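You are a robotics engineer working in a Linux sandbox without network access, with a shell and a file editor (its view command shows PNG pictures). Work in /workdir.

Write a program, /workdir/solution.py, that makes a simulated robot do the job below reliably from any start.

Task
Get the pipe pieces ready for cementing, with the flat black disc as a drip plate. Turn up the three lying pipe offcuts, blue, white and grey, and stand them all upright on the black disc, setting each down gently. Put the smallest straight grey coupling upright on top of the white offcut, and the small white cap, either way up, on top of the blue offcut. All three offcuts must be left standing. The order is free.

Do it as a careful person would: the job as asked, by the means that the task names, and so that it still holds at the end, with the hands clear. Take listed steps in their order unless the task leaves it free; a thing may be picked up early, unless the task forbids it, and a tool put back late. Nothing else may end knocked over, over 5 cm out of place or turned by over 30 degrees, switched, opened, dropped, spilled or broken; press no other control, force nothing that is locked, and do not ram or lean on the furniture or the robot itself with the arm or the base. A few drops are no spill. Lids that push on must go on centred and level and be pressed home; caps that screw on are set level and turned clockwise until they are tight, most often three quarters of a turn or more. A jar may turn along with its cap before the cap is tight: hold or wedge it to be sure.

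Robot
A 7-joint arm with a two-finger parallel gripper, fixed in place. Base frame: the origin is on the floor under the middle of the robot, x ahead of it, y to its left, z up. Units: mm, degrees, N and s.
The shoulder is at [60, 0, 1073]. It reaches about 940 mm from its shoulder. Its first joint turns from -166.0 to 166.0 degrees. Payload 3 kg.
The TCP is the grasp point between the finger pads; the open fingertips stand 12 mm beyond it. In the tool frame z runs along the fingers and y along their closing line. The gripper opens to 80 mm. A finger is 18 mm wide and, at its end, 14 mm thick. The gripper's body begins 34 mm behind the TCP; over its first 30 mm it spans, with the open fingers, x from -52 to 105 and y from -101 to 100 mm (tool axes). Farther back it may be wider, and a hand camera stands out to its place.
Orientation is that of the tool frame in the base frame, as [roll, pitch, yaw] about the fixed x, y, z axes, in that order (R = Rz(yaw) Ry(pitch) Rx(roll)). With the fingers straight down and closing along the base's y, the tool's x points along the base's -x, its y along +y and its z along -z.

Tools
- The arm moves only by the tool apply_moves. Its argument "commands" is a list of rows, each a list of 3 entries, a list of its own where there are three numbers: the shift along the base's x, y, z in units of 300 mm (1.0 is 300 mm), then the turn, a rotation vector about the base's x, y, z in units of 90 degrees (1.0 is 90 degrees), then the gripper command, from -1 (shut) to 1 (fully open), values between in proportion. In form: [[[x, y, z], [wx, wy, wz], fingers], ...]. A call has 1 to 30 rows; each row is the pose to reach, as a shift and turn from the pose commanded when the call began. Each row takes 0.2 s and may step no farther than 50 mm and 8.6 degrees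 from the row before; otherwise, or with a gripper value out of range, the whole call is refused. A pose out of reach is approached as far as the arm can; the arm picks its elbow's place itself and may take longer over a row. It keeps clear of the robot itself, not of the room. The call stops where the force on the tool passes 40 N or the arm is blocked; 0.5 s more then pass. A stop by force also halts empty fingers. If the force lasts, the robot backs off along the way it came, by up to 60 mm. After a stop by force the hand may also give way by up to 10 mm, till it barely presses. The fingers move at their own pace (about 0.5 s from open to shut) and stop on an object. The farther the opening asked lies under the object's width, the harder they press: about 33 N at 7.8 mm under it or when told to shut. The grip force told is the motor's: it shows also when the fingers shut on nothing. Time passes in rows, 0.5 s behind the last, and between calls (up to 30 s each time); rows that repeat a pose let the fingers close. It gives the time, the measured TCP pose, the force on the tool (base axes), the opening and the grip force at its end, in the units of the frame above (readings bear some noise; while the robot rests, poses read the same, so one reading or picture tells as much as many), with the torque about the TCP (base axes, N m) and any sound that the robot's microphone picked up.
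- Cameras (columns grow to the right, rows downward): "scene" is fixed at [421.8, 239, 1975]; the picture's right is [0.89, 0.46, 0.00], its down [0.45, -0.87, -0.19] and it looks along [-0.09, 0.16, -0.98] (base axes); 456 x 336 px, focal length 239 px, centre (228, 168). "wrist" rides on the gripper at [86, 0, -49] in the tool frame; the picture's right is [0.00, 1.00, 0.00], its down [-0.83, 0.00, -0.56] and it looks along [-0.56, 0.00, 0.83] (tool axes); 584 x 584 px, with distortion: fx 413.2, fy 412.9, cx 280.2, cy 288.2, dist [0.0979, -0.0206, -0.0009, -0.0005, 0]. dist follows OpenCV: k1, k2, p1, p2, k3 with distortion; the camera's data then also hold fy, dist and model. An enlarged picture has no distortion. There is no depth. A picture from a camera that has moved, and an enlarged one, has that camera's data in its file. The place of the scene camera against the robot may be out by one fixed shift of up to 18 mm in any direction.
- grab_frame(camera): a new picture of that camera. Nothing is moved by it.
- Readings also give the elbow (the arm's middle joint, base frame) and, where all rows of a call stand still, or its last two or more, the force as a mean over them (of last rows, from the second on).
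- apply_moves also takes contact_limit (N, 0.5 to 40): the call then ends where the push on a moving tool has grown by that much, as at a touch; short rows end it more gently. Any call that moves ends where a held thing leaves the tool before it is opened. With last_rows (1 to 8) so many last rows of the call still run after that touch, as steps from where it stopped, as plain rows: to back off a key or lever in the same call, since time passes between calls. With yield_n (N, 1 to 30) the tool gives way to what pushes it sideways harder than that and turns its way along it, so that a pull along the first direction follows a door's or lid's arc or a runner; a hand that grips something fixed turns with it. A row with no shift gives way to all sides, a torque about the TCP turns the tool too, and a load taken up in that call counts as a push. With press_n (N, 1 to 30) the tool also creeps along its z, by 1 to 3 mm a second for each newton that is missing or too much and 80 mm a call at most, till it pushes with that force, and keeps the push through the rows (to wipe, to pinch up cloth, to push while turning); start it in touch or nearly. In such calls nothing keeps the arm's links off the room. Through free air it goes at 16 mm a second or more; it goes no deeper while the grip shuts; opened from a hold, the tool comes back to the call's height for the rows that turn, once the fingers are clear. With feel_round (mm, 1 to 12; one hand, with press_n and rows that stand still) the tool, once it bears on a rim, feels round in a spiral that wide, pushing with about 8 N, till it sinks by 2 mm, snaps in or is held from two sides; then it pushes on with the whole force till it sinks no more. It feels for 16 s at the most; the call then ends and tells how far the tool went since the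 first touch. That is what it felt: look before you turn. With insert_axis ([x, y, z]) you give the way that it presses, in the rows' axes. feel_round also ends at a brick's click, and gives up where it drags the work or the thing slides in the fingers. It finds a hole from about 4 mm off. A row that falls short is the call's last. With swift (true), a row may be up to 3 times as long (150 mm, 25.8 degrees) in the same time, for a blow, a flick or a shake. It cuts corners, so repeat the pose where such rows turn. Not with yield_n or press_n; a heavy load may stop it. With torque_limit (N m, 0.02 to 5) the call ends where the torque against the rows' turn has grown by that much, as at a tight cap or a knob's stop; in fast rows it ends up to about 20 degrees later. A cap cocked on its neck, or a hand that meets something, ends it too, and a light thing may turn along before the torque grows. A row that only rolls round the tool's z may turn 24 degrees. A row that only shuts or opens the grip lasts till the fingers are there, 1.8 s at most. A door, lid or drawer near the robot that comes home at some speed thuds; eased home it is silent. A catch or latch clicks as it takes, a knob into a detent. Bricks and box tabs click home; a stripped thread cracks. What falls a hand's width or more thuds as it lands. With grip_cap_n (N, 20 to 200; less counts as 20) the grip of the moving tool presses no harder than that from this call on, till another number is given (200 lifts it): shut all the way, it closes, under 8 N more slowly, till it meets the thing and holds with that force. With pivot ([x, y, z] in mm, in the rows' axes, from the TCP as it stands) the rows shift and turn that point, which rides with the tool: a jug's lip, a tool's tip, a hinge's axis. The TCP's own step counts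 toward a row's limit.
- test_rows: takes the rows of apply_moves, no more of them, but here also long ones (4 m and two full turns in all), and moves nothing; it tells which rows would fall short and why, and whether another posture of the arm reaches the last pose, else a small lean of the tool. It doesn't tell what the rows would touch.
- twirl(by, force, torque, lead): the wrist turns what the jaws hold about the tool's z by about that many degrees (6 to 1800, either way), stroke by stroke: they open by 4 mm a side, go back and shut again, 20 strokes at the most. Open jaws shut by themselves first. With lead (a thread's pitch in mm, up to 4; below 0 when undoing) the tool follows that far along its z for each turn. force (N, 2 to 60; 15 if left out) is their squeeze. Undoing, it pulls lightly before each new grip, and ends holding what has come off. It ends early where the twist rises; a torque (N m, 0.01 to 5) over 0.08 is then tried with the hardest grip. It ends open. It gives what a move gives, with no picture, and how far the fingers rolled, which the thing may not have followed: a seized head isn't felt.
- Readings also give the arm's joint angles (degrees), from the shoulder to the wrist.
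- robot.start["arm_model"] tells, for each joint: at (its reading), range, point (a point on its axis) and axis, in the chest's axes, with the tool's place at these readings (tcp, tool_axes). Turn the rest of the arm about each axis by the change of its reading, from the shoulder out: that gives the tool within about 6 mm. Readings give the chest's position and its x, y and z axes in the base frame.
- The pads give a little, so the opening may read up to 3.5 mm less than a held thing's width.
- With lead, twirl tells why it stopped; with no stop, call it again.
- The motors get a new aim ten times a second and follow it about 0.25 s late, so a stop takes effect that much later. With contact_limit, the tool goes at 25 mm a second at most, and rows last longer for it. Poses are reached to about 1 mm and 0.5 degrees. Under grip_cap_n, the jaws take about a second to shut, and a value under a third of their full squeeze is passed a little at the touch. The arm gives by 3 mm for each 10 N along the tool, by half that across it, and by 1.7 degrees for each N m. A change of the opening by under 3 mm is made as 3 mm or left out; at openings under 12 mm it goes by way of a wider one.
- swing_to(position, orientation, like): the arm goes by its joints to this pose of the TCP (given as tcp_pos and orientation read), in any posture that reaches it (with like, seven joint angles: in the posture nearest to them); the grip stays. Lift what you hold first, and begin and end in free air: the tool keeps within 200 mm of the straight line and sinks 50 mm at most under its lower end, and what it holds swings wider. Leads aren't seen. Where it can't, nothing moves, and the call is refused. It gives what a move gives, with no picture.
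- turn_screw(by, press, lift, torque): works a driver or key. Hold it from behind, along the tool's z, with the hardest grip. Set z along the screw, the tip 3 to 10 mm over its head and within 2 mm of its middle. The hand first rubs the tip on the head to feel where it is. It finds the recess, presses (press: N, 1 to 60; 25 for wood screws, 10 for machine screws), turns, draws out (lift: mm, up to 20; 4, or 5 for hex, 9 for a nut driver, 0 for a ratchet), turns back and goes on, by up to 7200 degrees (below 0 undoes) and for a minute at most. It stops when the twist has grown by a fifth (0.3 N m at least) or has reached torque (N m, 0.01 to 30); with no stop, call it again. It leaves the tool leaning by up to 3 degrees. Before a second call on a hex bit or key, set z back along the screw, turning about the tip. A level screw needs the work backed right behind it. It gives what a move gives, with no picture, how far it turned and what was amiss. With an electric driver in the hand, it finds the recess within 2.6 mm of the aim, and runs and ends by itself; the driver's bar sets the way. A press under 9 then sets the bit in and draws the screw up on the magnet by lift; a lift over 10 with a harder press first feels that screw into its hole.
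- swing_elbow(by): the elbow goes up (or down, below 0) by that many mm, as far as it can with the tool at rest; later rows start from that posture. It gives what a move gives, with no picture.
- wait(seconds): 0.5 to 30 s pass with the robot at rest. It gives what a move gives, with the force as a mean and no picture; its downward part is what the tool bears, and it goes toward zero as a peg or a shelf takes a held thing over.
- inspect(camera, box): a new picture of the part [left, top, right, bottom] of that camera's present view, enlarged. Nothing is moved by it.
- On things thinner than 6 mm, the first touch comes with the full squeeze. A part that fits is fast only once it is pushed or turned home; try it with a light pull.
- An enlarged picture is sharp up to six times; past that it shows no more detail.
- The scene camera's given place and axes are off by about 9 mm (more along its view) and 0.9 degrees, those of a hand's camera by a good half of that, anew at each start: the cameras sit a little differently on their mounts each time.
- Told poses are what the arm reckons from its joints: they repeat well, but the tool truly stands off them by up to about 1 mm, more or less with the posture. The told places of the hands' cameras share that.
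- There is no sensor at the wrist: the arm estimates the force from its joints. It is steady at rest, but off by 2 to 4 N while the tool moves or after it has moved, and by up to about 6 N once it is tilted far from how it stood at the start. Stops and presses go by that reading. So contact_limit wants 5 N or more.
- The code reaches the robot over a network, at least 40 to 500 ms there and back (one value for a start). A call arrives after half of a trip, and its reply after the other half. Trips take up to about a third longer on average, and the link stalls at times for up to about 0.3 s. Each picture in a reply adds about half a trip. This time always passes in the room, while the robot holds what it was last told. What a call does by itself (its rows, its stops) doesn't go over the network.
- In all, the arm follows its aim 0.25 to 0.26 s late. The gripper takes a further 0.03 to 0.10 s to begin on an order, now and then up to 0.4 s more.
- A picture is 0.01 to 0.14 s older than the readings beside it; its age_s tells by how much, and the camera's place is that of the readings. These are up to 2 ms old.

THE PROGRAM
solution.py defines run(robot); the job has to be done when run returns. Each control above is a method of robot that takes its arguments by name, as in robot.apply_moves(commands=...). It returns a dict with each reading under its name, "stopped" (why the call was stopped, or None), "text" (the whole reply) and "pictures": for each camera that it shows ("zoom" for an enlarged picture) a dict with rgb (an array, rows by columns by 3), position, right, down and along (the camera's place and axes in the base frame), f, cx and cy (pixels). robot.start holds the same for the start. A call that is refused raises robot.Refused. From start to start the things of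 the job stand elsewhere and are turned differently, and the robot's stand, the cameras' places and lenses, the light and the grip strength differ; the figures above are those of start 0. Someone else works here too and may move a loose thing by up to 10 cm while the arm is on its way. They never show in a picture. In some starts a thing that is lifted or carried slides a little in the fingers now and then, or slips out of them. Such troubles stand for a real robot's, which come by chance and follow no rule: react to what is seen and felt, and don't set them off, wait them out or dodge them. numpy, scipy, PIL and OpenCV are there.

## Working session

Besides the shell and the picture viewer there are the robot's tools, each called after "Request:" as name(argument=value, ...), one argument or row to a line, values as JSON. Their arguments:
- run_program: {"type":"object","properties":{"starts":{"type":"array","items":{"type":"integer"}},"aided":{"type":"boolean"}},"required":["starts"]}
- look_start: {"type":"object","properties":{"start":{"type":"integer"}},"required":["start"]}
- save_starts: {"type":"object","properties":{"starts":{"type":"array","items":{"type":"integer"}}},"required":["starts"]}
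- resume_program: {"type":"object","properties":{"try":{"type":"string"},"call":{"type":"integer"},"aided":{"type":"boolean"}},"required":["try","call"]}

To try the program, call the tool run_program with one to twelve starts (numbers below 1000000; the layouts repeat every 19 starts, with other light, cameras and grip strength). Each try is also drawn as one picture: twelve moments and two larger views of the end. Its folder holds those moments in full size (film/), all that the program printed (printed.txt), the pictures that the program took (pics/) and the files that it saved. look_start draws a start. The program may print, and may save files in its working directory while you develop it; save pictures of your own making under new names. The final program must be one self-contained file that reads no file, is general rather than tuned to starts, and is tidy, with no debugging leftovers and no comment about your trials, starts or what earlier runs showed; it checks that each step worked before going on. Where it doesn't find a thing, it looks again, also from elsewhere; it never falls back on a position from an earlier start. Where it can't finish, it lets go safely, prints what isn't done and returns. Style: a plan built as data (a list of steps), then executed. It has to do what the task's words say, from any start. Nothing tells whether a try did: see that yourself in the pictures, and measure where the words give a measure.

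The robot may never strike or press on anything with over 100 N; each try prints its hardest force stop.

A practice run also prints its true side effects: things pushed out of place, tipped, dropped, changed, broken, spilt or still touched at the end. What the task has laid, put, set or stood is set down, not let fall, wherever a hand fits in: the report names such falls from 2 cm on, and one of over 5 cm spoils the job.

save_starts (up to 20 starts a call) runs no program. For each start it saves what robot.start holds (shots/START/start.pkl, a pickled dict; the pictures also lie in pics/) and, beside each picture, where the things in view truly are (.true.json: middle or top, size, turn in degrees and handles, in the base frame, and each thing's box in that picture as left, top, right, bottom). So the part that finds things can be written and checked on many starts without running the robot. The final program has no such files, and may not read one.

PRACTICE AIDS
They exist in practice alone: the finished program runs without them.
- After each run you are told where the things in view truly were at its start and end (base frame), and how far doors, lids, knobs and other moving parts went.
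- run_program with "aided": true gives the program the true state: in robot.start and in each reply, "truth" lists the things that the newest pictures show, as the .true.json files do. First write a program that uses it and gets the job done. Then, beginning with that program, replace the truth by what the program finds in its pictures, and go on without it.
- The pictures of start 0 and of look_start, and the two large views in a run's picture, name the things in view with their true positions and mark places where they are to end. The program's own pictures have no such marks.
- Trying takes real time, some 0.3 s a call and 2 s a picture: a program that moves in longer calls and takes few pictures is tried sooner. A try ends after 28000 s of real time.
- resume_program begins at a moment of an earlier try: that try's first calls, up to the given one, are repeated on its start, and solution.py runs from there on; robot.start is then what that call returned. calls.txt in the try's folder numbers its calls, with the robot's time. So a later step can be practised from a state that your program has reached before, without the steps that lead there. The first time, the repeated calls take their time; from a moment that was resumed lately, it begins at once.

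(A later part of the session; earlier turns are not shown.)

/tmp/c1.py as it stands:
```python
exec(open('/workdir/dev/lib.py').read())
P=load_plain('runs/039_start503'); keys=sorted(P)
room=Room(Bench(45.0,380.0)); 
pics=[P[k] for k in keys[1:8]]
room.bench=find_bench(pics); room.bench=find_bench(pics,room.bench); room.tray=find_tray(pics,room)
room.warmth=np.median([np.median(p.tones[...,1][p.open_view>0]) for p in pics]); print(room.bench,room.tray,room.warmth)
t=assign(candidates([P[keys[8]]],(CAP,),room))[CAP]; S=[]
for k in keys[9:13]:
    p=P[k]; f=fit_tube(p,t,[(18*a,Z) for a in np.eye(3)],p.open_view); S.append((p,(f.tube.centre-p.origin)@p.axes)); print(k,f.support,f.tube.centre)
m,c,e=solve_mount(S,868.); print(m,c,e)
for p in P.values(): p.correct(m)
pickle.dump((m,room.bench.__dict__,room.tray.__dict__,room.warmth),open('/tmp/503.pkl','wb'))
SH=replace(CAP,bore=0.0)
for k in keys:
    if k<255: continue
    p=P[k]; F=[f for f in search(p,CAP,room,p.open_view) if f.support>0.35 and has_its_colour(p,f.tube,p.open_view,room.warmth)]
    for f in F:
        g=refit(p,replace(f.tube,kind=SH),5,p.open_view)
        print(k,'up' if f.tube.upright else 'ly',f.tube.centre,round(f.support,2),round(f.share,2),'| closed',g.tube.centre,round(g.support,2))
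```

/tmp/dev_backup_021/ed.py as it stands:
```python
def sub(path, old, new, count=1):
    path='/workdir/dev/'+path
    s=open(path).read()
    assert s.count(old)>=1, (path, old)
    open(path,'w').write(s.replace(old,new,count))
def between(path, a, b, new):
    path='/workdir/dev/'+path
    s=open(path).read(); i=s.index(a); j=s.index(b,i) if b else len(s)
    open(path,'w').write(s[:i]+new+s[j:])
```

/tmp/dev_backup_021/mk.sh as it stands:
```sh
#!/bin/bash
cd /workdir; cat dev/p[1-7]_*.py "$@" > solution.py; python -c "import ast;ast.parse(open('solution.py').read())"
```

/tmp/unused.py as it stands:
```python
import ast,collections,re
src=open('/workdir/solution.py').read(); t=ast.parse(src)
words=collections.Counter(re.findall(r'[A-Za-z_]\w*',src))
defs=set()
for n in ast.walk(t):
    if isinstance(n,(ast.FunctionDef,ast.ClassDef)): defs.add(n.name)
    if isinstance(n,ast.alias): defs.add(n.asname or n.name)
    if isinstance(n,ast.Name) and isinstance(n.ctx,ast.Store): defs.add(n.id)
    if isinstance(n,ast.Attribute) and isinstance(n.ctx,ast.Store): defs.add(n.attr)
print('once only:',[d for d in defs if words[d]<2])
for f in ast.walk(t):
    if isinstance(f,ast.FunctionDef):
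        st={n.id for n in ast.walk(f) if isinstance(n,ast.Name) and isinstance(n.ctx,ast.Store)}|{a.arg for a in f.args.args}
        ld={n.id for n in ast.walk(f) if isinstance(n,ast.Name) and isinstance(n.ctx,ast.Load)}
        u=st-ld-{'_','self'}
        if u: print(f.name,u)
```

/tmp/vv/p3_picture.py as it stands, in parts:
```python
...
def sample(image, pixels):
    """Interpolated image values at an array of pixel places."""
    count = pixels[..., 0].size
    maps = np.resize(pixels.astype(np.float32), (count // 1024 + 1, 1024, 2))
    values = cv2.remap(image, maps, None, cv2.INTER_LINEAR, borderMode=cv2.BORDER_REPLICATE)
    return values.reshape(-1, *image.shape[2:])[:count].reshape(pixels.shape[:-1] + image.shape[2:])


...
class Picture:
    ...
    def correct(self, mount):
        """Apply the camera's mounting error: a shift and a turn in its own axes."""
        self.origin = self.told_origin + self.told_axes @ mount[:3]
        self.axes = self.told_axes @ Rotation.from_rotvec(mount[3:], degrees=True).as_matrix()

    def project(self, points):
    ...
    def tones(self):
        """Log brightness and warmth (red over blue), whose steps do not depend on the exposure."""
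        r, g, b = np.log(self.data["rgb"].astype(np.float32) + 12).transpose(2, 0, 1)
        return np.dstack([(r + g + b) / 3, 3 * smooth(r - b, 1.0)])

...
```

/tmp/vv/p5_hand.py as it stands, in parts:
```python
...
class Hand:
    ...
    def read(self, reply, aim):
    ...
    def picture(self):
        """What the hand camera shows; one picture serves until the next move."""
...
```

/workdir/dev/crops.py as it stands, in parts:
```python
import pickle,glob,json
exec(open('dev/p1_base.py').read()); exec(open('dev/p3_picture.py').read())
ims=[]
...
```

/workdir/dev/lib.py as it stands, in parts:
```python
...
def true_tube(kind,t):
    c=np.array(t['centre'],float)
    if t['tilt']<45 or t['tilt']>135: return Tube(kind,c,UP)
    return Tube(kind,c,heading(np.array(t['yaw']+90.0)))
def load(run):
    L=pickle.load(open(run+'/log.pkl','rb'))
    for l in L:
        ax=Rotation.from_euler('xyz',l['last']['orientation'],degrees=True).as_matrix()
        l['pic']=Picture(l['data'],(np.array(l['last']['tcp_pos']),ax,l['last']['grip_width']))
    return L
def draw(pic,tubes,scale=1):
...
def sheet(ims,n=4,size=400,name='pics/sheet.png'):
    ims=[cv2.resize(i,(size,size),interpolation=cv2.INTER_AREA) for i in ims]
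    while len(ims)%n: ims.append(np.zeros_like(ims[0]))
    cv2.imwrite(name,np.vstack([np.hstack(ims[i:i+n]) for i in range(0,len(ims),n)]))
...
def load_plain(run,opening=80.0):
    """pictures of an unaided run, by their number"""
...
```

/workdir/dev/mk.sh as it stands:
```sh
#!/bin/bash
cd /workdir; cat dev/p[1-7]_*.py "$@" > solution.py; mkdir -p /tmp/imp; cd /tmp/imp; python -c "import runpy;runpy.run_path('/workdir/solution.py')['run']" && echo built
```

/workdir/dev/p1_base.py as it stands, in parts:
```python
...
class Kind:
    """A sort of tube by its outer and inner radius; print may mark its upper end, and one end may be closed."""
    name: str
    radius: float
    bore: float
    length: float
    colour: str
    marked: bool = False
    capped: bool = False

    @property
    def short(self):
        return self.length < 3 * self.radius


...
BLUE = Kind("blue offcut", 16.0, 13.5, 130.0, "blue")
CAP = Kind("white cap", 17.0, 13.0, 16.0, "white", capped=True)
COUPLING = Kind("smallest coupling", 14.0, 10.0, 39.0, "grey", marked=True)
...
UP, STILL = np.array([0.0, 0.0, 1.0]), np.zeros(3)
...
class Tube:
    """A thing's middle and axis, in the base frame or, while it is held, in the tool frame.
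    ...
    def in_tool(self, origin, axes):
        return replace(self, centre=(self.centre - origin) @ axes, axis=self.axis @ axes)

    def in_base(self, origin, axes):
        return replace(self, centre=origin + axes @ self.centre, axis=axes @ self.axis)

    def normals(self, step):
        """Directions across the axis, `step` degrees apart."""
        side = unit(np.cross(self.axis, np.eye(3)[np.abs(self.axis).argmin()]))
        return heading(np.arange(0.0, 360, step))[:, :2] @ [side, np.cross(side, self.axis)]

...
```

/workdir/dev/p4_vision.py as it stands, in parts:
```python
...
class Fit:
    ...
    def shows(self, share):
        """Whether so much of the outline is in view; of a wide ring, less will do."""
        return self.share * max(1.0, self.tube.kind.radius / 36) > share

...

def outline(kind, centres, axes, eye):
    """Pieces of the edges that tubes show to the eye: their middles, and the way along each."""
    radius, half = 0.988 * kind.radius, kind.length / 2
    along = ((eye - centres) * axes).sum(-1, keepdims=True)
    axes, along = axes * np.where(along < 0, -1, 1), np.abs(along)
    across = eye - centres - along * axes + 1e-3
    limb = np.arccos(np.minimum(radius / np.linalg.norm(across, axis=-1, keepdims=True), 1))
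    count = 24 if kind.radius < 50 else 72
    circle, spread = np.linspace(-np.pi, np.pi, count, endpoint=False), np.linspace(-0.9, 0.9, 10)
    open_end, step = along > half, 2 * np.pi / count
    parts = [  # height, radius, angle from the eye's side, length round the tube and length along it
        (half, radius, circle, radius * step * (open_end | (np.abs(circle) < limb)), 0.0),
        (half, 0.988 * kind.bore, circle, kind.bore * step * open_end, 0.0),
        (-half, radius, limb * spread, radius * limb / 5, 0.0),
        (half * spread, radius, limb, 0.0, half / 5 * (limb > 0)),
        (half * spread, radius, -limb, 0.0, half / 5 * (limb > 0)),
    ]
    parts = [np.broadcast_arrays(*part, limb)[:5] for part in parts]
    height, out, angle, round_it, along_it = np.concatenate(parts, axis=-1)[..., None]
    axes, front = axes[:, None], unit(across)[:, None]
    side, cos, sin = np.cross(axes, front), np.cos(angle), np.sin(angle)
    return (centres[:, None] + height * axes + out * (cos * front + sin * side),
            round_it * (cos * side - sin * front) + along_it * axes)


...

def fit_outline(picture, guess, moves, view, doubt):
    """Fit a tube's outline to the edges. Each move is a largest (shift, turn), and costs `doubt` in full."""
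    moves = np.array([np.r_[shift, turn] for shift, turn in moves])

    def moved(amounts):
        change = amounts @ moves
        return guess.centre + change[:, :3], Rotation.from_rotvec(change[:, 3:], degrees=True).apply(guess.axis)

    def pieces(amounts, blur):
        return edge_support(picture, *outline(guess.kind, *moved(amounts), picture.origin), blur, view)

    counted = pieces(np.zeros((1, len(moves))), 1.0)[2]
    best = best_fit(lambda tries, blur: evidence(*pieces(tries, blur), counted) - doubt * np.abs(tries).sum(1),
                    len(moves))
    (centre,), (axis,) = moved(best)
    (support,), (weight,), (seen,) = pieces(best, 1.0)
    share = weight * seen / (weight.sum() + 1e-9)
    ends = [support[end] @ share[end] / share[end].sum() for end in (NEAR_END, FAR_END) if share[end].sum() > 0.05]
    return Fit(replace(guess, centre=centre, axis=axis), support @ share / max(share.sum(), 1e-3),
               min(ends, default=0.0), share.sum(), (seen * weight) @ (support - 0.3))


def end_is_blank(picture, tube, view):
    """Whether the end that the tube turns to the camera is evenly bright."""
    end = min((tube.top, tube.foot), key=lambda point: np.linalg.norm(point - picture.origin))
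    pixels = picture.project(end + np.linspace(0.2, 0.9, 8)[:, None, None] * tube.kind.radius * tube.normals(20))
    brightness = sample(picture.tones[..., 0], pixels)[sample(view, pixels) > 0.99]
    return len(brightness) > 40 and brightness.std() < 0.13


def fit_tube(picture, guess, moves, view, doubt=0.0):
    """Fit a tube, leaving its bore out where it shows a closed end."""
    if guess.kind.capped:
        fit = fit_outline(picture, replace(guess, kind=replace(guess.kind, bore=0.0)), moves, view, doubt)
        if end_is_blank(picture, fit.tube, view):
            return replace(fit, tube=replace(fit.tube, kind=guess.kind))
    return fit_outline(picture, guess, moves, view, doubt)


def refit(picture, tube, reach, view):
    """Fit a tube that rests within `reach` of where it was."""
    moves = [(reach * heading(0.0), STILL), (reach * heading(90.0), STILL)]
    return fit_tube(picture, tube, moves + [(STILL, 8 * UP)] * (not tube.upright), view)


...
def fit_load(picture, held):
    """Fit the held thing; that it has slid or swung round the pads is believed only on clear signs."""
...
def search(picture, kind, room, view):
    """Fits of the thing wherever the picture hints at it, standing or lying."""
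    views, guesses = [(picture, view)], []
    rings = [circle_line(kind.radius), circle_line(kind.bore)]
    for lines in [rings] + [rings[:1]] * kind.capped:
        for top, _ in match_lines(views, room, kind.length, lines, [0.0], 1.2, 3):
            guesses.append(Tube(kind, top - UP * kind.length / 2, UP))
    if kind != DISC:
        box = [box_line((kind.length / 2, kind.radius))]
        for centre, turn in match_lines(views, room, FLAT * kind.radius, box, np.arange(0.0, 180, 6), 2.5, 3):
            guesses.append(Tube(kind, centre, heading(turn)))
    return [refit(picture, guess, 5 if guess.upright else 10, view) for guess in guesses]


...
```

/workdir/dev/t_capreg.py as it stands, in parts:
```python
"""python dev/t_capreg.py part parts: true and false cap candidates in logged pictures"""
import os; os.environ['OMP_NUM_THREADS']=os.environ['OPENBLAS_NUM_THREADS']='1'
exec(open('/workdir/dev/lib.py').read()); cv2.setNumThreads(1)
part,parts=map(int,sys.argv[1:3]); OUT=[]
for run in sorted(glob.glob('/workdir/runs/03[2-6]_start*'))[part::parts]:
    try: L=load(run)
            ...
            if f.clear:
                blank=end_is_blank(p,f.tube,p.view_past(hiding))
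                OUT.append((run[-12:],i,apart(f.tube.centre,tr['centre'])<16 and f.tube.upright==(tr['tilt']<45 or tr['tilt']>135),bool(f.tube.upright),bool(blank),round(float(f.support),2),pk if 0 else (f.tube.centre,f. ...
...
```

```bash
cd /workdir; grep -v "^     " runs/041_start503/moves.txt | cut -c1-170 | sed -n '22,80p'; dev/mk.sh; cat dev/p[1-7]_*.py | diff - solution.py && echo plain; wc -l solution.py; awk 'length>120' solution.py | wc -l; python /tmp/unused.py 2>/dev/null
```

```text
  ROOM Bench(yaw=np.float64(45.00000000000001), front=np.float64(380.0), top=860.0, doubt=10.0, low_from=np.float64(12.526714635202609)) Tray(centre=array([282.27685522, 
> 520.7 find white cap
  PIC 12 find white cap
  SIGHT white cap strict YES s=0.76 e=0.73 sh=1.00 col=True shift=[0.1 0.2 0. ] 
> 550.8 choose_grip white cap white cap
  GRIP (Grip(lean=-38, depth=np.float64(-1.497082321211586), opening=48.0, askew=False), array([667., 341., 877., 127., -38.,   0.]))
> 550.8 pick white cap
  PIC 13 pick white cap
  SIGHT white cap loose YES s=0.74 e=0.72 sh=1.00 col=True shift=[ 0.2 -0.1  0. ] 
> 565.3 set_down blue offcut
  PIC 14 set_down blue offcut
  LOAD white cap s=0.36 change=[-0.7 -0.1  0.9] 0.0 err [-0.5 -0.4 -1. ] tilt 0/180
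  PIC 15 set_down blue offcut
  SIGHT blue offcut loose YES s=0.76 e=0.76 sh=1.00 col=True shift=[0.  2.1 0. ] err [0.  2.1 0. ] tilt 0/178
  LOAD white cap s=0.31 change=[-0.5 -0.2  0.9] 0.1 err [-0.4 -0.4 -1.3] tilt 0/180
  PIC 16 set_down blue offcut
  LOAD white cap s=0.42 change=[ 7.5 -0.8 -5.1] 10.5 err [-1.2  2.9  9. ] tilt 10/180
  PIC 17 set_down blue offcut
  SIGHT white cap strict YES s=0.78 e=0.77 sh=1.00 col=True shift=[ 0.7 -4.2  0. ] err [-0.3 -0.2  0. ] tilt 0/178
> 602.9 find white cap
  PIC 18 find white cap
  SIGHT white cap strict YES s=0.64 e=0.59 sh=1.00 col=True shift=[ 0.8 -3.1  0. ] err [-0.2  1.   0. ] tilt 0/178
  SIGHT smallest coupling strict YES s=0.59 e=0.58 sh=1.00 col=True shift=[-0.2  0.6  0. ] err [-0.2  0.6  0. ] tilt 0/2
  SIGHT grey offcut strict YES s=0.68 e=0.55 sh=1.00 col=True shift=[-1.3  0.7  0. ] err [-1.3  0.7  0. ] tilt 0/178
  SIGHT black disc strict YES s=0.82 e=0.82 sh=0.91 col=True shift=[0.6 0.1 0. ] err [ 0.  -0.2  0.5] tilt 0/0
END 609.1
built
plain
1863 solution.py
0
once only: []
```

```bash
cd /workdir; cat > /tmp/c4.py <<'E'
exec(open('/workdir/dev/lib.py').read())
L=load('runs/041_start503'); ims=[]
SH=replace(CAP,bore=0.0)
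for i in (14,15,16):
    l=L[i]; p=l['pic']; p.correct(l['mount']); t=Tube(SH,np.array(l['truth'][CAP.name]['centre'],float),UP)
    f=fit_outline(p,t,[(2*a,Z) for a in np.eye(3)],p.open_view,0.0)
    end=f.tube.top; px=p.project(end + np.linspace(0.2, 0.9, 8)[:, None, None] * 17 * f.tube.normals(20)); b=sample(p.tones[...,0],px)[sample(p.open_view,px)>.99]
    print(i,f.support,f.share,f.proof,b.std(),len(b),np.percentile(b,[5,25,50,75,95]))
    ims+= [p.data['rgb'][330:,160:414,::-1].copy()]
    ims+= [draw(p,[f.tube],2)[660:,320:828]]
    ims+= [draw(p,[Tube(CAP,*l['sights'][-1][1:])],2)[660:,320:828]]
sheet(ims,3,400)
E
python /tmp/c4.py
```

```text
14 0.5710574881473843 0.7438710198860715 11.536284409563551 0.20179926 141 [4.41 4.62 4.66 4.77 4.84]
15 0.4752286029086761 0.7523429827246141 7.538099690926582 0.20461553 142 [4.55 4.71 4.8  4.87 5.07]
16 0.5003932166473142 0.7521900946894353 8.632204404099467 0.20818052 142 [4.52 4.66 4.75 4.83 5.07]
```

View /workdir/pics/sheet.png

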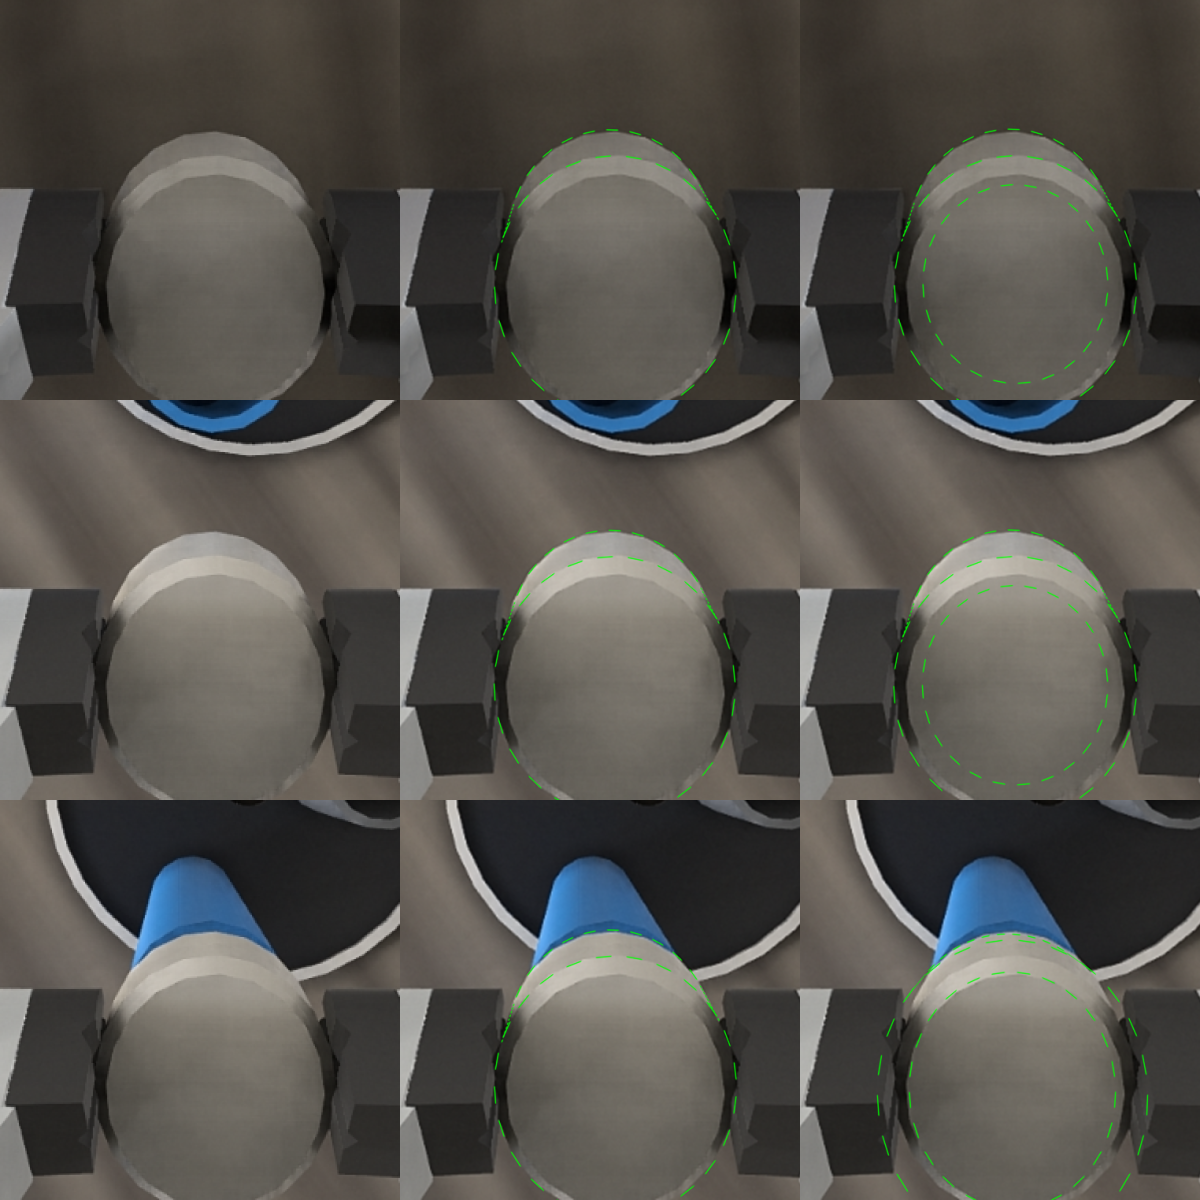

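```bash
cd /workdir; cat > /tmp/c5.py <<'E'
import os; os.environ['OMP_NUM_THREADS']=os.environ['OPENBLAS_NUM_THREADS']='1'
exec(open('/workdir/dev/lib.py').read()); cv2.setNumThreads(1)
SH=replace(CAP,bore=0.0)
def step(picture,tube,view):
    end = min((tube.top, tube.foot), key=lambda end: np.linalg.norm(end - picture.origin)); out=[]
    for a,b in ((1.0,-2.5),(1.5,-2.0),(1.0,-4.0)):
        px=picture.project(end+(13+np.array([a,b]))[:,None,None]*tube.normals(10))
        s=np.abs(np.diff(sample(picture.tones[...,0],px),axis=0))[0][sample(view,px).min(0)>.99]
        out.append(float(np.median(s)) if len(s)>8 else np.nan)
    return out
def one(p,t): 
    f=fit_outline(p,t,[(3*a,Z) for a in np.eye(3)[:2]]+[(1.5*UP,Z)],p.open_view,0.0); return f.support,step(p,f.tube,p.open_view)
A=[]
P=load_plain('runs/039_start503'); m=pickle.load(open('/tmp/503.pkl','rb'))[0]
for k,p in P.items():
    p.correct(m)
    c=(667.5,340.7,868.) if 290<=k<=558 else (658.2,252,868.) if 577<=k<=615 else (793,101,1005.) if k>=643 else None
    if c is None: continue
    t=Tube(SH,np.array(c),UP)
    if not p.shows(p.project(t.centre[None]))[0] or (t.centre-p.origin)@p.axes[:,2]<50: continue
    s,v=one(p,t)
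    if s>.45: A.append(v)
for l in load('runs/041_start503')[7:]:
    p=l['pic']; p.correct(l['mount']); s,v=one(p,true_tube(SH,l['truth'][CAP.name]))
    if s>.45: A.append(v); print(l['tag'],round(s,2),np.round(v,3))
print('closed',len(A)); print(np.nanpercentile(A,[0,50,90,100],axis=0).round(3).T.tolist())
R=[];H=[]
for run in sorted(glob.glob('/workdir/runs/03[2-6]_start*')):
    try: L=load(run)
    except Exception: continue
    for i,l in enumerate(L):
        if CAP.name not in l['truth'] or not np.any(l['mount']): continue
        p=l['pic']; p.correct(l['mount']); tr=l['truth'][CAP.name]; t=true_tube(SH,tr)
        if tr['tilt']>5 or not p.shows(p.project(t.centre[None]))[0] or (t.centre-p.origin)@p.axes[:,2]<50: continue
        s,v=one(p,t)
        if s>0.5: (H if l['held'] and l['held'][0]==CAP.name else R).append(v)
for n,X in (('open',R),('open held',H)): print(n,len(X),np.nanpercentile(X,[0,1,5,50],axis=0).round(3).T.tolist())
E
python /tmp/c5.py
```

```text
Traceback (most recent call last):
  File "/tmp/c5.py", line 24, in <module>
    p=l['pic']; p.correct(l['mount']); s,v=one(p,true_tube(SH,l['truth'][CAP.name]))
                                                              ~~~~~~~~~~^^^^^^^^^^
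KeyError: 'white cap'
```

```bash
cd /workdir; sed -i "s/^for l in load('runs\/041_start503')\[7:\]:/for l in [l for l in load('runs\/041_start503')[8:] if CAP.name in l['truth']]:/" /tmp/c5.py; python /tmp/c5.py
```

```text
set_down blue offcut 0.57 [0.03 0.1  0.03]
set_down blue offcut 0.47 [0.06 0.1  0.09]
set_down blue offcut 0.77 [0.   0.01 0.  ]
find white cap 0.64 [0.01 0.03 0.01]
closed 36
[[0.003, 0.007, 0.014, 0.055], [0.007, 0.014, 0.034, 0.102], [0.003, 0.007, 0.014, 0.089]]
open 269 [[0.168, 0.187, 0.274, 0.922], [0.138, 0.193, 0.312, 0.93], [0.213, 0.236, 0.38, 0.91]]
open held 51 [[0.245, 0.252, 0.296, 0.478], [0.194, 0.199, 0.229, 0.41], [0.313, 0.315, 0.35, 0.528]]
```

```bash
cd /workdir; cat > /tmp/e2.py <<'E'
exec(open('/workdir/dev/ed.py').read())
V='p4_vision.py'
between(V,'def end_is_blank','def fit_tube','''def end_is_closed(picture, tube, view):
    """Whether the brightness runs on over the bore's edge, at the end that the tube turns to the camera."""
    end = min((tube.top, tube.foot), key=lambda point: np.linalg.norm(point - picture.origin))
    pixels = picture.project(end + (tube.kind.bore + np.array([1.0, -2.5]))[:, None, None] * tube.normals(10))
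    rim, inside = sample(picture.tones[..., 0], pixels)[:, sample(view, pixels).min(0) > 0.99]
    return len(rim) > 8 and np.median(np.abs(rim - inside)) < 0.11


''')
sub(V,'''        if end_is_blank(picture, fit.tube, view):
            return replace(fit, tube=replace(fit.tube, kind=guess.kind))
''','''        tube = replace(fit.tube, kind=guess.kind)
        if end_is_closed(picture, tube, view):
            return replace(fit, tube=tube)
''')
E
python /tmp/e2.py; dev/mk.sh; sed -i 's/end_is_blank/end_is_closed/' dev/t_capreg.py; cat > dev/t_capload.py <<'E'
"""held cap with wrong priors: closed end (run 041) and open end (others)"""
import os; os.environ['OMP_NUM_THREADS']=os.environ['OPENBLAS_NUM_THREADS']='1'
exec(open('/workdir/dev/lib.py').read()); cv2.setNumThreads(1)
for f in sys.argv[2:]: exec(open(f).read())
for run in sys.argv[1].split(','):
  for i,l in enumerate(load('runs/'+run)):
    if not (l['held'] and l['held'][0]==CAP.name and CAP.name in l['truth']): continue
    p=l['pic']; p.correct(l['mount']); o,ax,_=p.hand; tr=l['truth'][CAP.name]
    if min(tr['tilt'],180-tr['tilt'])>3: continue
    t=Tube(CAP,np.array(tr['centre'],float),UP); fw=np.cross(ax[:,1],UP); row=[]
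    for d in (Z,3*UP,6*UP,-3*UP,4*fw,-4*fw,-6*ax[:,2]):
        f=fit_load(p,replace(t,centre=t.centre+d).in_tool(o,ax)); b=f.tube.in_base(o,ax); e=b.centre-t.centre
        row.append(f'{f.support:.2f}/{np.hypot(*e[:2]):.1f},{e[2]:+.0f},{np.degrees(np.arccos(min(1,abs(b.axis[2])))):.0f}')
    print(run[-3:],i,'  '.join(row),flush=True)
E
(python dev/t_capload.py 041_start503 > /tmp/a.txt & python dev/t_capload.py 034_start400,034_start404 > /tmp/b.txt; wait); cat /tmp/a.txt /tmp/b.txt
```

```text
built
503 14 0.58/0.5,-1,0  0.49/0.6,+1,0  0.47/1.0,+4,1  0.58/0.6,-1,0  0.52/0.9,-3,2  0.54/0.5,-3,11  0.58/0.6,-1,1
503 15 0.43/0.1,-0,0  0.61/1.3,+1,11  0.43/1.0,+4,1  0.61/1.2,+1,11  0.53/0.9,-3,11  0.61/1.2,+1,11  0.53/0.7,-3,11
503 16 0.49/0.4,-1,0  0.46/1.1,+3,0  0.45/1.4,+5,1  0.64/1.4,+0,12  0.55/0.7,-3,8  0.68/1.6,+1,12  0.56/0.8,-4,8
400 37 0.45/0.3,-0,0  0.42/0.1,+1,0  0.49/0.6,-0,2  0.45/0.9,-3,0  0.45/1.3,-4,1  0.49/0.6,-0,2  0.49/0.6,-0,2
400 38 0.52/1.2,-0,0  0.51/1.4,+1,0  0.53/1.1,-0,1  0.51/1.0,-3,0  0.51/1.0,-3,0  0.53/1.1,-0,1  0.53/1.1,-0,1
400 39 0.53/0.8,-1,0  0.50/1.2,+1,0  0.53/0.6,-1,1  0.51/0.5,-3,0  0.51/0.6,-3,1  0.54/0.6,-1,2  0.53/0.6,-1,2
404 37 0.56/0.5,-1,0  0.53/0.9,+1,1  0.57/0.4,-1,2  0.53/0.2,-3,0  0.52/0.3,-4,0  0.57/0.3,-1,1  0.56/0.3,-1,1
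404 38 0.45/0.5,+0,0  0.48/0.7,+1,1  0.51/0.6,+1,2  0.46/0.2,-3,0  0.46/0.4,-3,1  0.51/0.5,+1,2  0.51/0.4,+1,2
404 39 0.47/0.6,-0,0  0.49/0.9,+1,1  0.52/0.5,+1,3  0.48/0.1,-3,0  0.48/0.2,-3,0  0.51/0.2,-1,2  0.50/0.2,-2,1
```

```bash
cd /workdir; cat > /tmp/e3.py <<'E'
exec(open('/workdir/dev/ed.py').read())
V='p4_vision.py'; B='p1_base.py'
sub(B,'''    """A sort of tube by its outer and inner radius; print may mark its upper end, and one end may be closed."""''',
'''    """A sort of tube by its outer and inner radius; print may mark its upper end."""''')
sub(B,'''    capped: bool = False
''','''    chamfer: float = 0.0                                 # round the closed end, if it has one
''')
sub(B,'capped=True','chamfer=2.0')
sub(V,'''def outline(kind, centres, axes, eye):
    """Pieces of the edges that tubes show to the eye: their middles, and the way along each."""
    radius, half = 0.988 * kind.radius, kind.length / 2
''','''def outline(kind, centres, axes, eye, closed=False):
    """Pieces of the edges that tubes show to the eye: their middles, and the way along each."""
    radius, half = 0.988 * kind.radius, kind.length / 2
    shoulder, inner = (half - kind.chamfer, kind.radius - kind.chamfer) if closed else (half, kind.bore)
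''')
sub(V,'''    open_end, step = along > half, 2 * np.pi / count''','''    end_shows, step = along > half, 2 * np.pi / count''')
sub(V,'''        (half, radius, circle, radius * step * (open_end | (np.abs(circle) < limb)), 0.0),
        (half, 0.988 * kind.bore, circle, kind.bore * step * open_end, 0.0),
''','''        (shoulder, radius, circle, radius * step * (end_shows | (np.abs(circle) < limb)), 0.0),
        (half, 0.988 * inner, circle, inner * step * end_shows, 0.0),
''')
sub(V,'def fit_outline(picture, guess, moves, view, doubt):','def fit_outline(picture, guess, moves, view, doubt, closed):')
sub(V,'*outline(guess.kind, *moved(amounts), picture.origin), blur, view)','*outline(guess.kind, *moved(amounts), picture.origin, closed), blur, view)')
between(V,'def fit_tube','def refit','''def fit_tube(picture, guess, moves, view, doubt=0.0):
    """Fit a tube by the look of an open end or, if that is what it shows, of its closed one."""
    if guess.kind.chamfer:
        fit = fit_outline(picture, guess, moves, view, doubt, closed=True)
        if end_is_closed(picture, fit.tube, view):
            return fit
    return fit_outline(picture, guess, moves, view, doubt, closed=False)


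''')
sub(V,'[rings[:1]] * kind.capped','[rings[:1]] * bool(kind.chamfer)')
E
cp dev/p1_base.py /tmp/p1_b.py; cp dev/p4_vision.py /tmp/p4_b.py; python /tmp/e3.py; dev/mk.sh
(python dev/t_capload.py 041_start503 > /tmp/a.txt; python /tmp/c1.py | grep -v " ly " | cut -d'|' -f1 | uniq -w 12 | paste - - >> /tmp/a.txt ) & python dev/t_capload.py 034_start400,034_start404 > /tmp/b.txt; wait; cat /tmp/b.txt /tmp/a.txt
```

```text
built
400 37 0.45/0.3,-0,0  0.42/0.1,+1,0  0.49/0.6,-0,2  0.45/0.9,-3,0  0.46/1.1,-3,1  0.49/0.6,-0,2  0.49/0.6,-0,2
400 38 0.52/1.2,-0,0  0.51/1.4,+1,0  0.53/1.1,-0,1  0.51/1.0,-3,0  0.53/1.0,+0,2  0.53/1.1,-0,1  0.53/1.1,-0,1
400 39 0.53/0.8,-1,0  0.50/1.2,+1,0  0.53/0.6,-1,1  0.51/0.5,-3,0  0.51/0.6,-3,1  0.54/0.6,-1,2  0.53/0.6,-1,2
404 37 0.56/0.5,-1,0  0.53/0.9,+1,1  0.57/0.4,-1,2  0.53/0.2,-3,0  0.57/0.4,-1,1  0.57/0.3,-1,1  0.56/0.3,-1,1
404 38 0.48/0.2,-2,1  0.48/0.7,+1,1  0.51/1.0,+2,4  0.46/0.2,-3,0  0.51/0.8,+2,3  0.51/0.5,+1,2  0.43/0.6,+3,1
404 39 0.47/0.6,-0,0  0.49/0.9,+1,1  0.52/0.5,+1,3  0.48/0.1,-3,0  0.48/0.2,-3,0  0.51/0.2,-1,2  0.52/0.8,+2,3
503 14 0.56/0.5,+1,0  0.52/0.5,+2,0  0.56/0.5,+1,0  0.56/0.5,+1,0  0.54/0.5,+2,1  0.38/0.7,-2,9  0.56/0.5,+1,0
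503 15 0.50/0.5,+0,0  0.50/0.6,-0,0  0.50/0.5,+0,0  0.48/0.8,-1,0  0.47/1.5,+2,11  0.48/1.3,+2,9  0.50/0.6,+0,1
503 16 0.52/0.2,+0,0  0.53/0.4,+1,0  0.51/1.7,+3,11  0.40/0.3,-2,0  0.51/0.7,+2,1  0.51/1.9,+3,9  0.52/0.3,+0,0
Bench(yaw=np.float64(45.2), front=np.float64(384.0), top=860.0, doubt=0.0, low_from=-inf) Tray(centre=array([289.48, 591.83, 860.  ]), yaw=np.float64(47.387051688625846), doubt=0.0) 0.5067671	49 0.8050285498044059 [581.03 362.05 868.63]
54 0.6737910269856386 [581.1  363.89 870.69]	65 0.7097899324294097 [569.83 364.47 870.08]
72 0.6538589162018401 [570.44 358.43 870.06]	[-4.   -4.82 -1.09 -0.01  0.16 -0.03] [575.31 362.61 869.01] 1.3341944454287658
259 up [777.08 188.95 868.  ] 0.39 1.0 	265 up [575.98 363.35 868.  ] 0.75 1.0 
274 up [575.86 362.55 868.  ] 0.73 1.0 	290 up [668.33 340.3  868.  ] 0.65 1.0 
295 up [668.33 340.47 868.  ] 0.64 1.0 	295 up [771.81 189.37 868.  ] 0.38 1.0 
295 up [668.18 340.28 868.  ] 0.64 1.0 	295 up [771.8  189.39 868.  ] 0.38 1.0 
305 up [667.45 340.82 868.  ] 0.65 1.0 	305 up [771.45 189.44 868.  ] 0.38 1.0 
305 up [667.57 340.89 868.  ] 0.65 1.0 	305 up [771.48 189.41 868.  ] 0.38 1.0 
311 up [667.81 341.38 868.  ] 0.68 1.0 	321 up [667.9  340.36 868.  ] 0.65 1.0 
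321 up [770.59 190.95 868.  ] 0.41 1.0 	321 up [668.07 340.3  868.  ] 0.65 1.0 
321 up [769.95 191.83 868.  ] 0.39 1.0 	330 up [668.55 340.79 868.  ] 0.67 1.0 
334 up [668.17 341.42 868.  ] 0.64 1.0 	334 up [767.58 189.42 868.  ] 0.44 0.42 
334 up [667.99 341.32 868.  ] 0.64 1.0 	334 up [767.58 189.42 868.  ] 0.44 0.42 
339 up [667.59 340.69 868.  ] 0.63 1.0 	339 up [767.99 188.3  868.  ] 0.44 0.92 
339 up [667.68 340.74 868.  ] 0.63 1.0 	339 up [768.12 188.33 868.  ] 0.44 0.92 
351 up [660.29 342.15 868.  ] 0.35 0.39 	413 up [668.08 341.15 868.  ] 0.63 1.0 
423 up [666.96 340.23 868.  ] 0.64 1.0 	423 up [771.84 190.99 868.  ] 0.42 0.73 
423 up [667.18 340.24 868.  ] 0.64 1.0 	423 up [772.15 190.98 868.  ] 0.41 0.73 
433 up [668.51 340.51 868.  ] 0.7 1.0 	433 up [772.25 189.86 868.  ] 0.48 1.0 
443 up [667.79 341.09 868.  ] 0.64 1.0 	443 up [767.5  188.92 868.  ] 0.49 0.38 
443 up [667.79 341.05 868.  ] 0.64 1.0 	443 up [767.5  188.92 868.  ] 0.49 0.38 
447 up [667.66 341.3  868.  ] 0.66 1.0 	447 up [768.05 188.57 868.  ] 0.43 1.0 
447 up [667.69 341.2  868.  ] 0.66 1.0 	447 up [767.98 188.62 868.  ] 0.43 1.0 
455 up [661.13 342.78 868.  ] 0.38 0.38 	464 up [666.87 340.45 868.  ] 0.64 0.61 
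530 up [668.14 341.08 868.  ] 0.65 1.0 	539 up [668.13 340.49 868.  ] 0.64 1.0 
539 up [770.26 191.13 868.  ] 0.4 1.0 	539 up [667.92 340.45 868.  ] 0.63 1.0 
539 up [770.02 191.28 868.  ] 0.39 1.0 	547 up [667.03 340.8  868.  ] 0.67 1.0 
558 up [668.46 340.24 868.  ] 0.59 1.0 	573 up [658.32 251.68 868.  ] 0.68 1.0 
577 up [658.07 251.6  868.  ] 0.58 1.0 	577 up [771.69 188.11 868.  ] 0.39 1.0 
577 up [658.17 251.54 868.  ] 0.57 1.0 	577 up [771.62 188.16 868.  ] 0.39 1.0 
587 up [657.35 251.78 868.  ] 0.62 1.0 	587 up [771.47 188.34 868.  ] 0.41 1.0 
587 up [657.53 251.88 868.  ] 0.61 1.0 	587 up [771.42 188.34 868.  ] 0.41 1.0 
596 up [658.29 251.74 868.  ] 0.6 1.0 	596 up [768.63 190.27 868.  ] 0.38 1.0 
596 up [658.52 251.99 868.  ] 0.62 1.0 	596 up [768.71 190.19 868.  ] 0.38 1.0 
600 up [658.77 252.34 868.  ] 0.64 1.0 	600 up [768.81 188.06 868.  ] 0.36 1.0 
600 up [658.64 252.44 868.  ] 0.63 1.0 	600 up [768.5  188.17 868.  ] 0.36 1.0 
604 up [657.9  252.32 868.  ] 0.66 1.0 	615 up [658.68 252.19 868.  ] 0.57 1.0 
638 up [773.61 189.24 868.  ] 0.38 1.0 	661 up [772.95 188.03 868.  ] 0.57 1.0 
665 up [774.48 190.26 868.  ] 0.47 1.0 	
```

```bash
cd /workdir; python - <<'E'
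exec(open('/workdir/dev/ed.py').read())
sub('p4_vision.py','''    shoulder, inner = (half - kind.chamfer, kind.radius - kind.chamfer) if closed else (half, kind.bore)
''','''    shoulder, bore = (half - kind.chamfer, 0.0) if closed else (half, kind.bore)
''')
sub('p4_vision.py','(half, 0.988 * inner, circle, inner * step * end_shows, 0.0)','(half, 0.988 * bore, circle, bore * step * end_shows, 0.0)')
E
dev/mk.sh; python dev/t_capload.py 041_start503 > /tmp/a.txt & python /tmp/c1.py | grep " up \[6" | cut -d'|' -f1 | uniq -w 12 | paste - - - > /tmp/b.txt; wait; cat /tmp/a.txt /tmp/b.txt
```

```text
built
503 14 0.58/0.5,+1,0  0.57/0.6,+1,0  0.47/0.8,+4,0  0.43/0.8,-3,0  0.34/3.8,-2,0  0.49/0.5,-7,11  0.51/0.5,-3,11
503 15 0.49/0.5,+0,0  0.43/0.3,+2,0  0.61/1.6,+3,11  0.43/0.8,-2,0  0.60/1.5,+2,11  0.61/1.6,+3,11  0.60/1.6,+2,11
503 16 0.51/0.3,+1,0  0.52/0.5,+1,0  0.67/2.0,+3,12  0.65/1.8,+2,12  0.55/0.7,-3,8  0.68/2.0,+3,12  0.62/1.5,+2,10
290 up [668.3  340.32 868.  ] 0.74 1.0 	295 up [668.05 340.55 868.  ] 0.76 1.0 	305 up [667.58 340.82 868.  ] 0.78 1.0 
311 up [667.95 341.72 868.  ] 0.73 1.0 	321 up [667.87 340.45 868.  ] 0.75 1.0 	330 up [668.47 340.92 868.  ] 0.72 1.0 
334 up [668.03 341.35 868.  ] 0.72 1.0 	339 up [667.82 341.03 868.  ] 0.71 1.0 	351 up [660.29 342.15 868.  ] 0.35 0.39 
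413 up [667.94 341.35 868.  ] 0.71 1.0 	413 up [668.   341.36 868.  ] 0.71 1.0 	423 up [667.26 340.46 868.  ] 0.76 1.0 
433 up [668.46 340.6  868.  ] 0.8 1.0 	443 up [667.81 341.21 868.  ] 0.73 1.0 	447 up [667.57 341.28 868.  ] 0.71 1.0 
455 up [661.13 342.78 868.  ] 0.38 0.38 	464 up [667.29 340.63 868.  ] 0.68 0.62 	530 up [668.06 341.07 868.  ] 0.7 1.0 
539 up [667.89 340.64 868.  ] 0.76 1.0 	547 up [667.19 341.14 868.  ] 0.73 1.0 	558 up [668.22 340.27 868.  ] 0.72 1.0 
573 up [658.53 251.68 868.  ] 0.75 1.0 	577 up [658.69 251.55 868.  ] 0.82 1.0 	587 up [657.78 251.8  868.  ] 0.81 1.0 
596 up [658.68 251.96 868.  ] 0.72 1.0 	600 up [658.74 252.45 868.  ] 0.74 1.0 	604 up [658.58 252.25 868.  ] 0.77 1.0 
615 up [658.56 251.95 868.  ] 0.74 1.0 		
```

```bash
cd /workdir; python - <<'E'
exec(open('/workdir/dev/ed.py').read())
sub('p4_vision.py','''    shoulder, bore = (half - kind.chamfer, 0.0) if closed else (half, kind.bore)
''','''    shoulder, inner = half, kind.bore
    if closed:                                           # from afar, a chamfer's two edges look like one
        shoulder = half - kind.chamfer
        inner = kind.radius - kind.chamfer if np.linalg.norm(eye - centres.mean(0)) < 130 else 0.0
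''')
sub('p4_vision.py','(half, 0.988 * bore, circle, bore * step * end_shows, 0.0)','(half, 0.988 * inner, circle, inner * step * end_shows, 0.0)')
E
dev/mk.sh; cat > /tmp/c6.py <<'E'
import os; os.environ['OMP_NUM_THREADS']=os.environ['OPENBLAS_NUM_THREADS']='1'
exec(open('/workdir/dev/lib.py').read()); cv2.setNumThreads(1)
R=np.random.default_rng(1)
for i,l in enumerate(load('runs/041_start503')):
    if not l['held']: continue
    p=l['pic']; p.correct(l['mount']); o,ax,_=p.hand; t=Tube(CAP,np.array(l['truth'][CAP.name]['centre'],float),UP); row=[]
    for _ in range(8):
        f=fit_load(p,replace(t,centre=t.centre+R.normal(0,1.0,3)).in_tool(o,ax)); b=f.tube.in_base(o,ax); e=b.centre-t.centre
        row.append(f'{f.support:.2f}/{np.hypot(*e[:2]):.1f},{e[2]:+.0f},{np.degrees(np.arccos(min(1,abs(b.axis[2])))):.0f}')
    print(i,'  '.join(row))
E
(python /tmp/c6.py; python dev/t_capreg.py 0 2) & python dev/t_capreg.py 1 2; wait; python - <<'E'
import pickle,numpy as np
O=pickle.load(open('/tmp/capreg0.pkl','rb'))+pickle.load(open('/tmp/capreg1.pkl','rb'))
for true in (True,False):
  for up in (True,False):
    for blank in (True,False):
      s=sorted([o for o in O if (o[2],o[3],o[4])==(true,up,blank)],key=lambda o:-o[5])
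      if s: print('true' if true else 'false','up' if up else 'lying','closed' if blank else 'open',len(s),np.percentile([o[5] for o in s],[0,10,50,90,100]).round(2),sorted({(o[0][-3:],o[1],o[5]) for o in s}) if not true else '')
E
```

```text
built
14 0.56/0.5,+1,0  0.56/0.5,+1,0  0.56/0.5,+0,0  0.56/0.5,+1,0  0.56/0.5,+1,0  0.56/0.5,+1,0  0.56/0.5,+1,0  0.56/0.5,+1,0
15 0.41/1.0,+1,0  0.50/0.5,+0,0  0.43/0.4,+0,0  0.40/0.2,+2,0  0.50/0.6,+0,0  0.49/0.7,-0,0  0.50/0.6,-0,0  0.50/0.6,-0,0
16 0.53/0.3,+1,0  0.52/0.2,+0,0  0.53/0.4,+1,0  0.53/0.3,+1,0  0.50/0.1,-0,0  0.53/0.3,+1,0  0.52/0.2,+0,0  0.53/0.3,+1,0
true up open 378 [0.53 0.62 0.72 0.79 0.83] 
false up closed 1 [0.56 0.56 0.56 0.56 0.56] [('405', 27, 0.56)]
false up open 20 [0.55 0.58 0.72 0.79 0.81] [('402', 1, 0.76), ('402', 4, 0.71), ('402', 5, 0.81), ('403', 0, 0.75), ('403', 1, 0.55), ('403', 1, 0.71), ('403', 4, 0.67), ('403', 5, 0.79), ('403', 6, 0.62), ('403', 7, 0.73), ('405', 27, 0.57), ('405', 27, 0.58)]
false lying closed 1 [0.63 0.63 0.63 0.63 0.63] [('389', 27, 0.63)]
```

```bash
cd /workdir; dev/mk.sh; cat dev/p[1-7]_*.py | diff - solution.py && echo plain; awk 'length>120' solution.py | wc -l; python /tmp/unused.py; md5sum solution.py
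```

```text
built
plain
0
once only: []
b71ea91ed606de9a58c6b06869f9906d  solution.py
```

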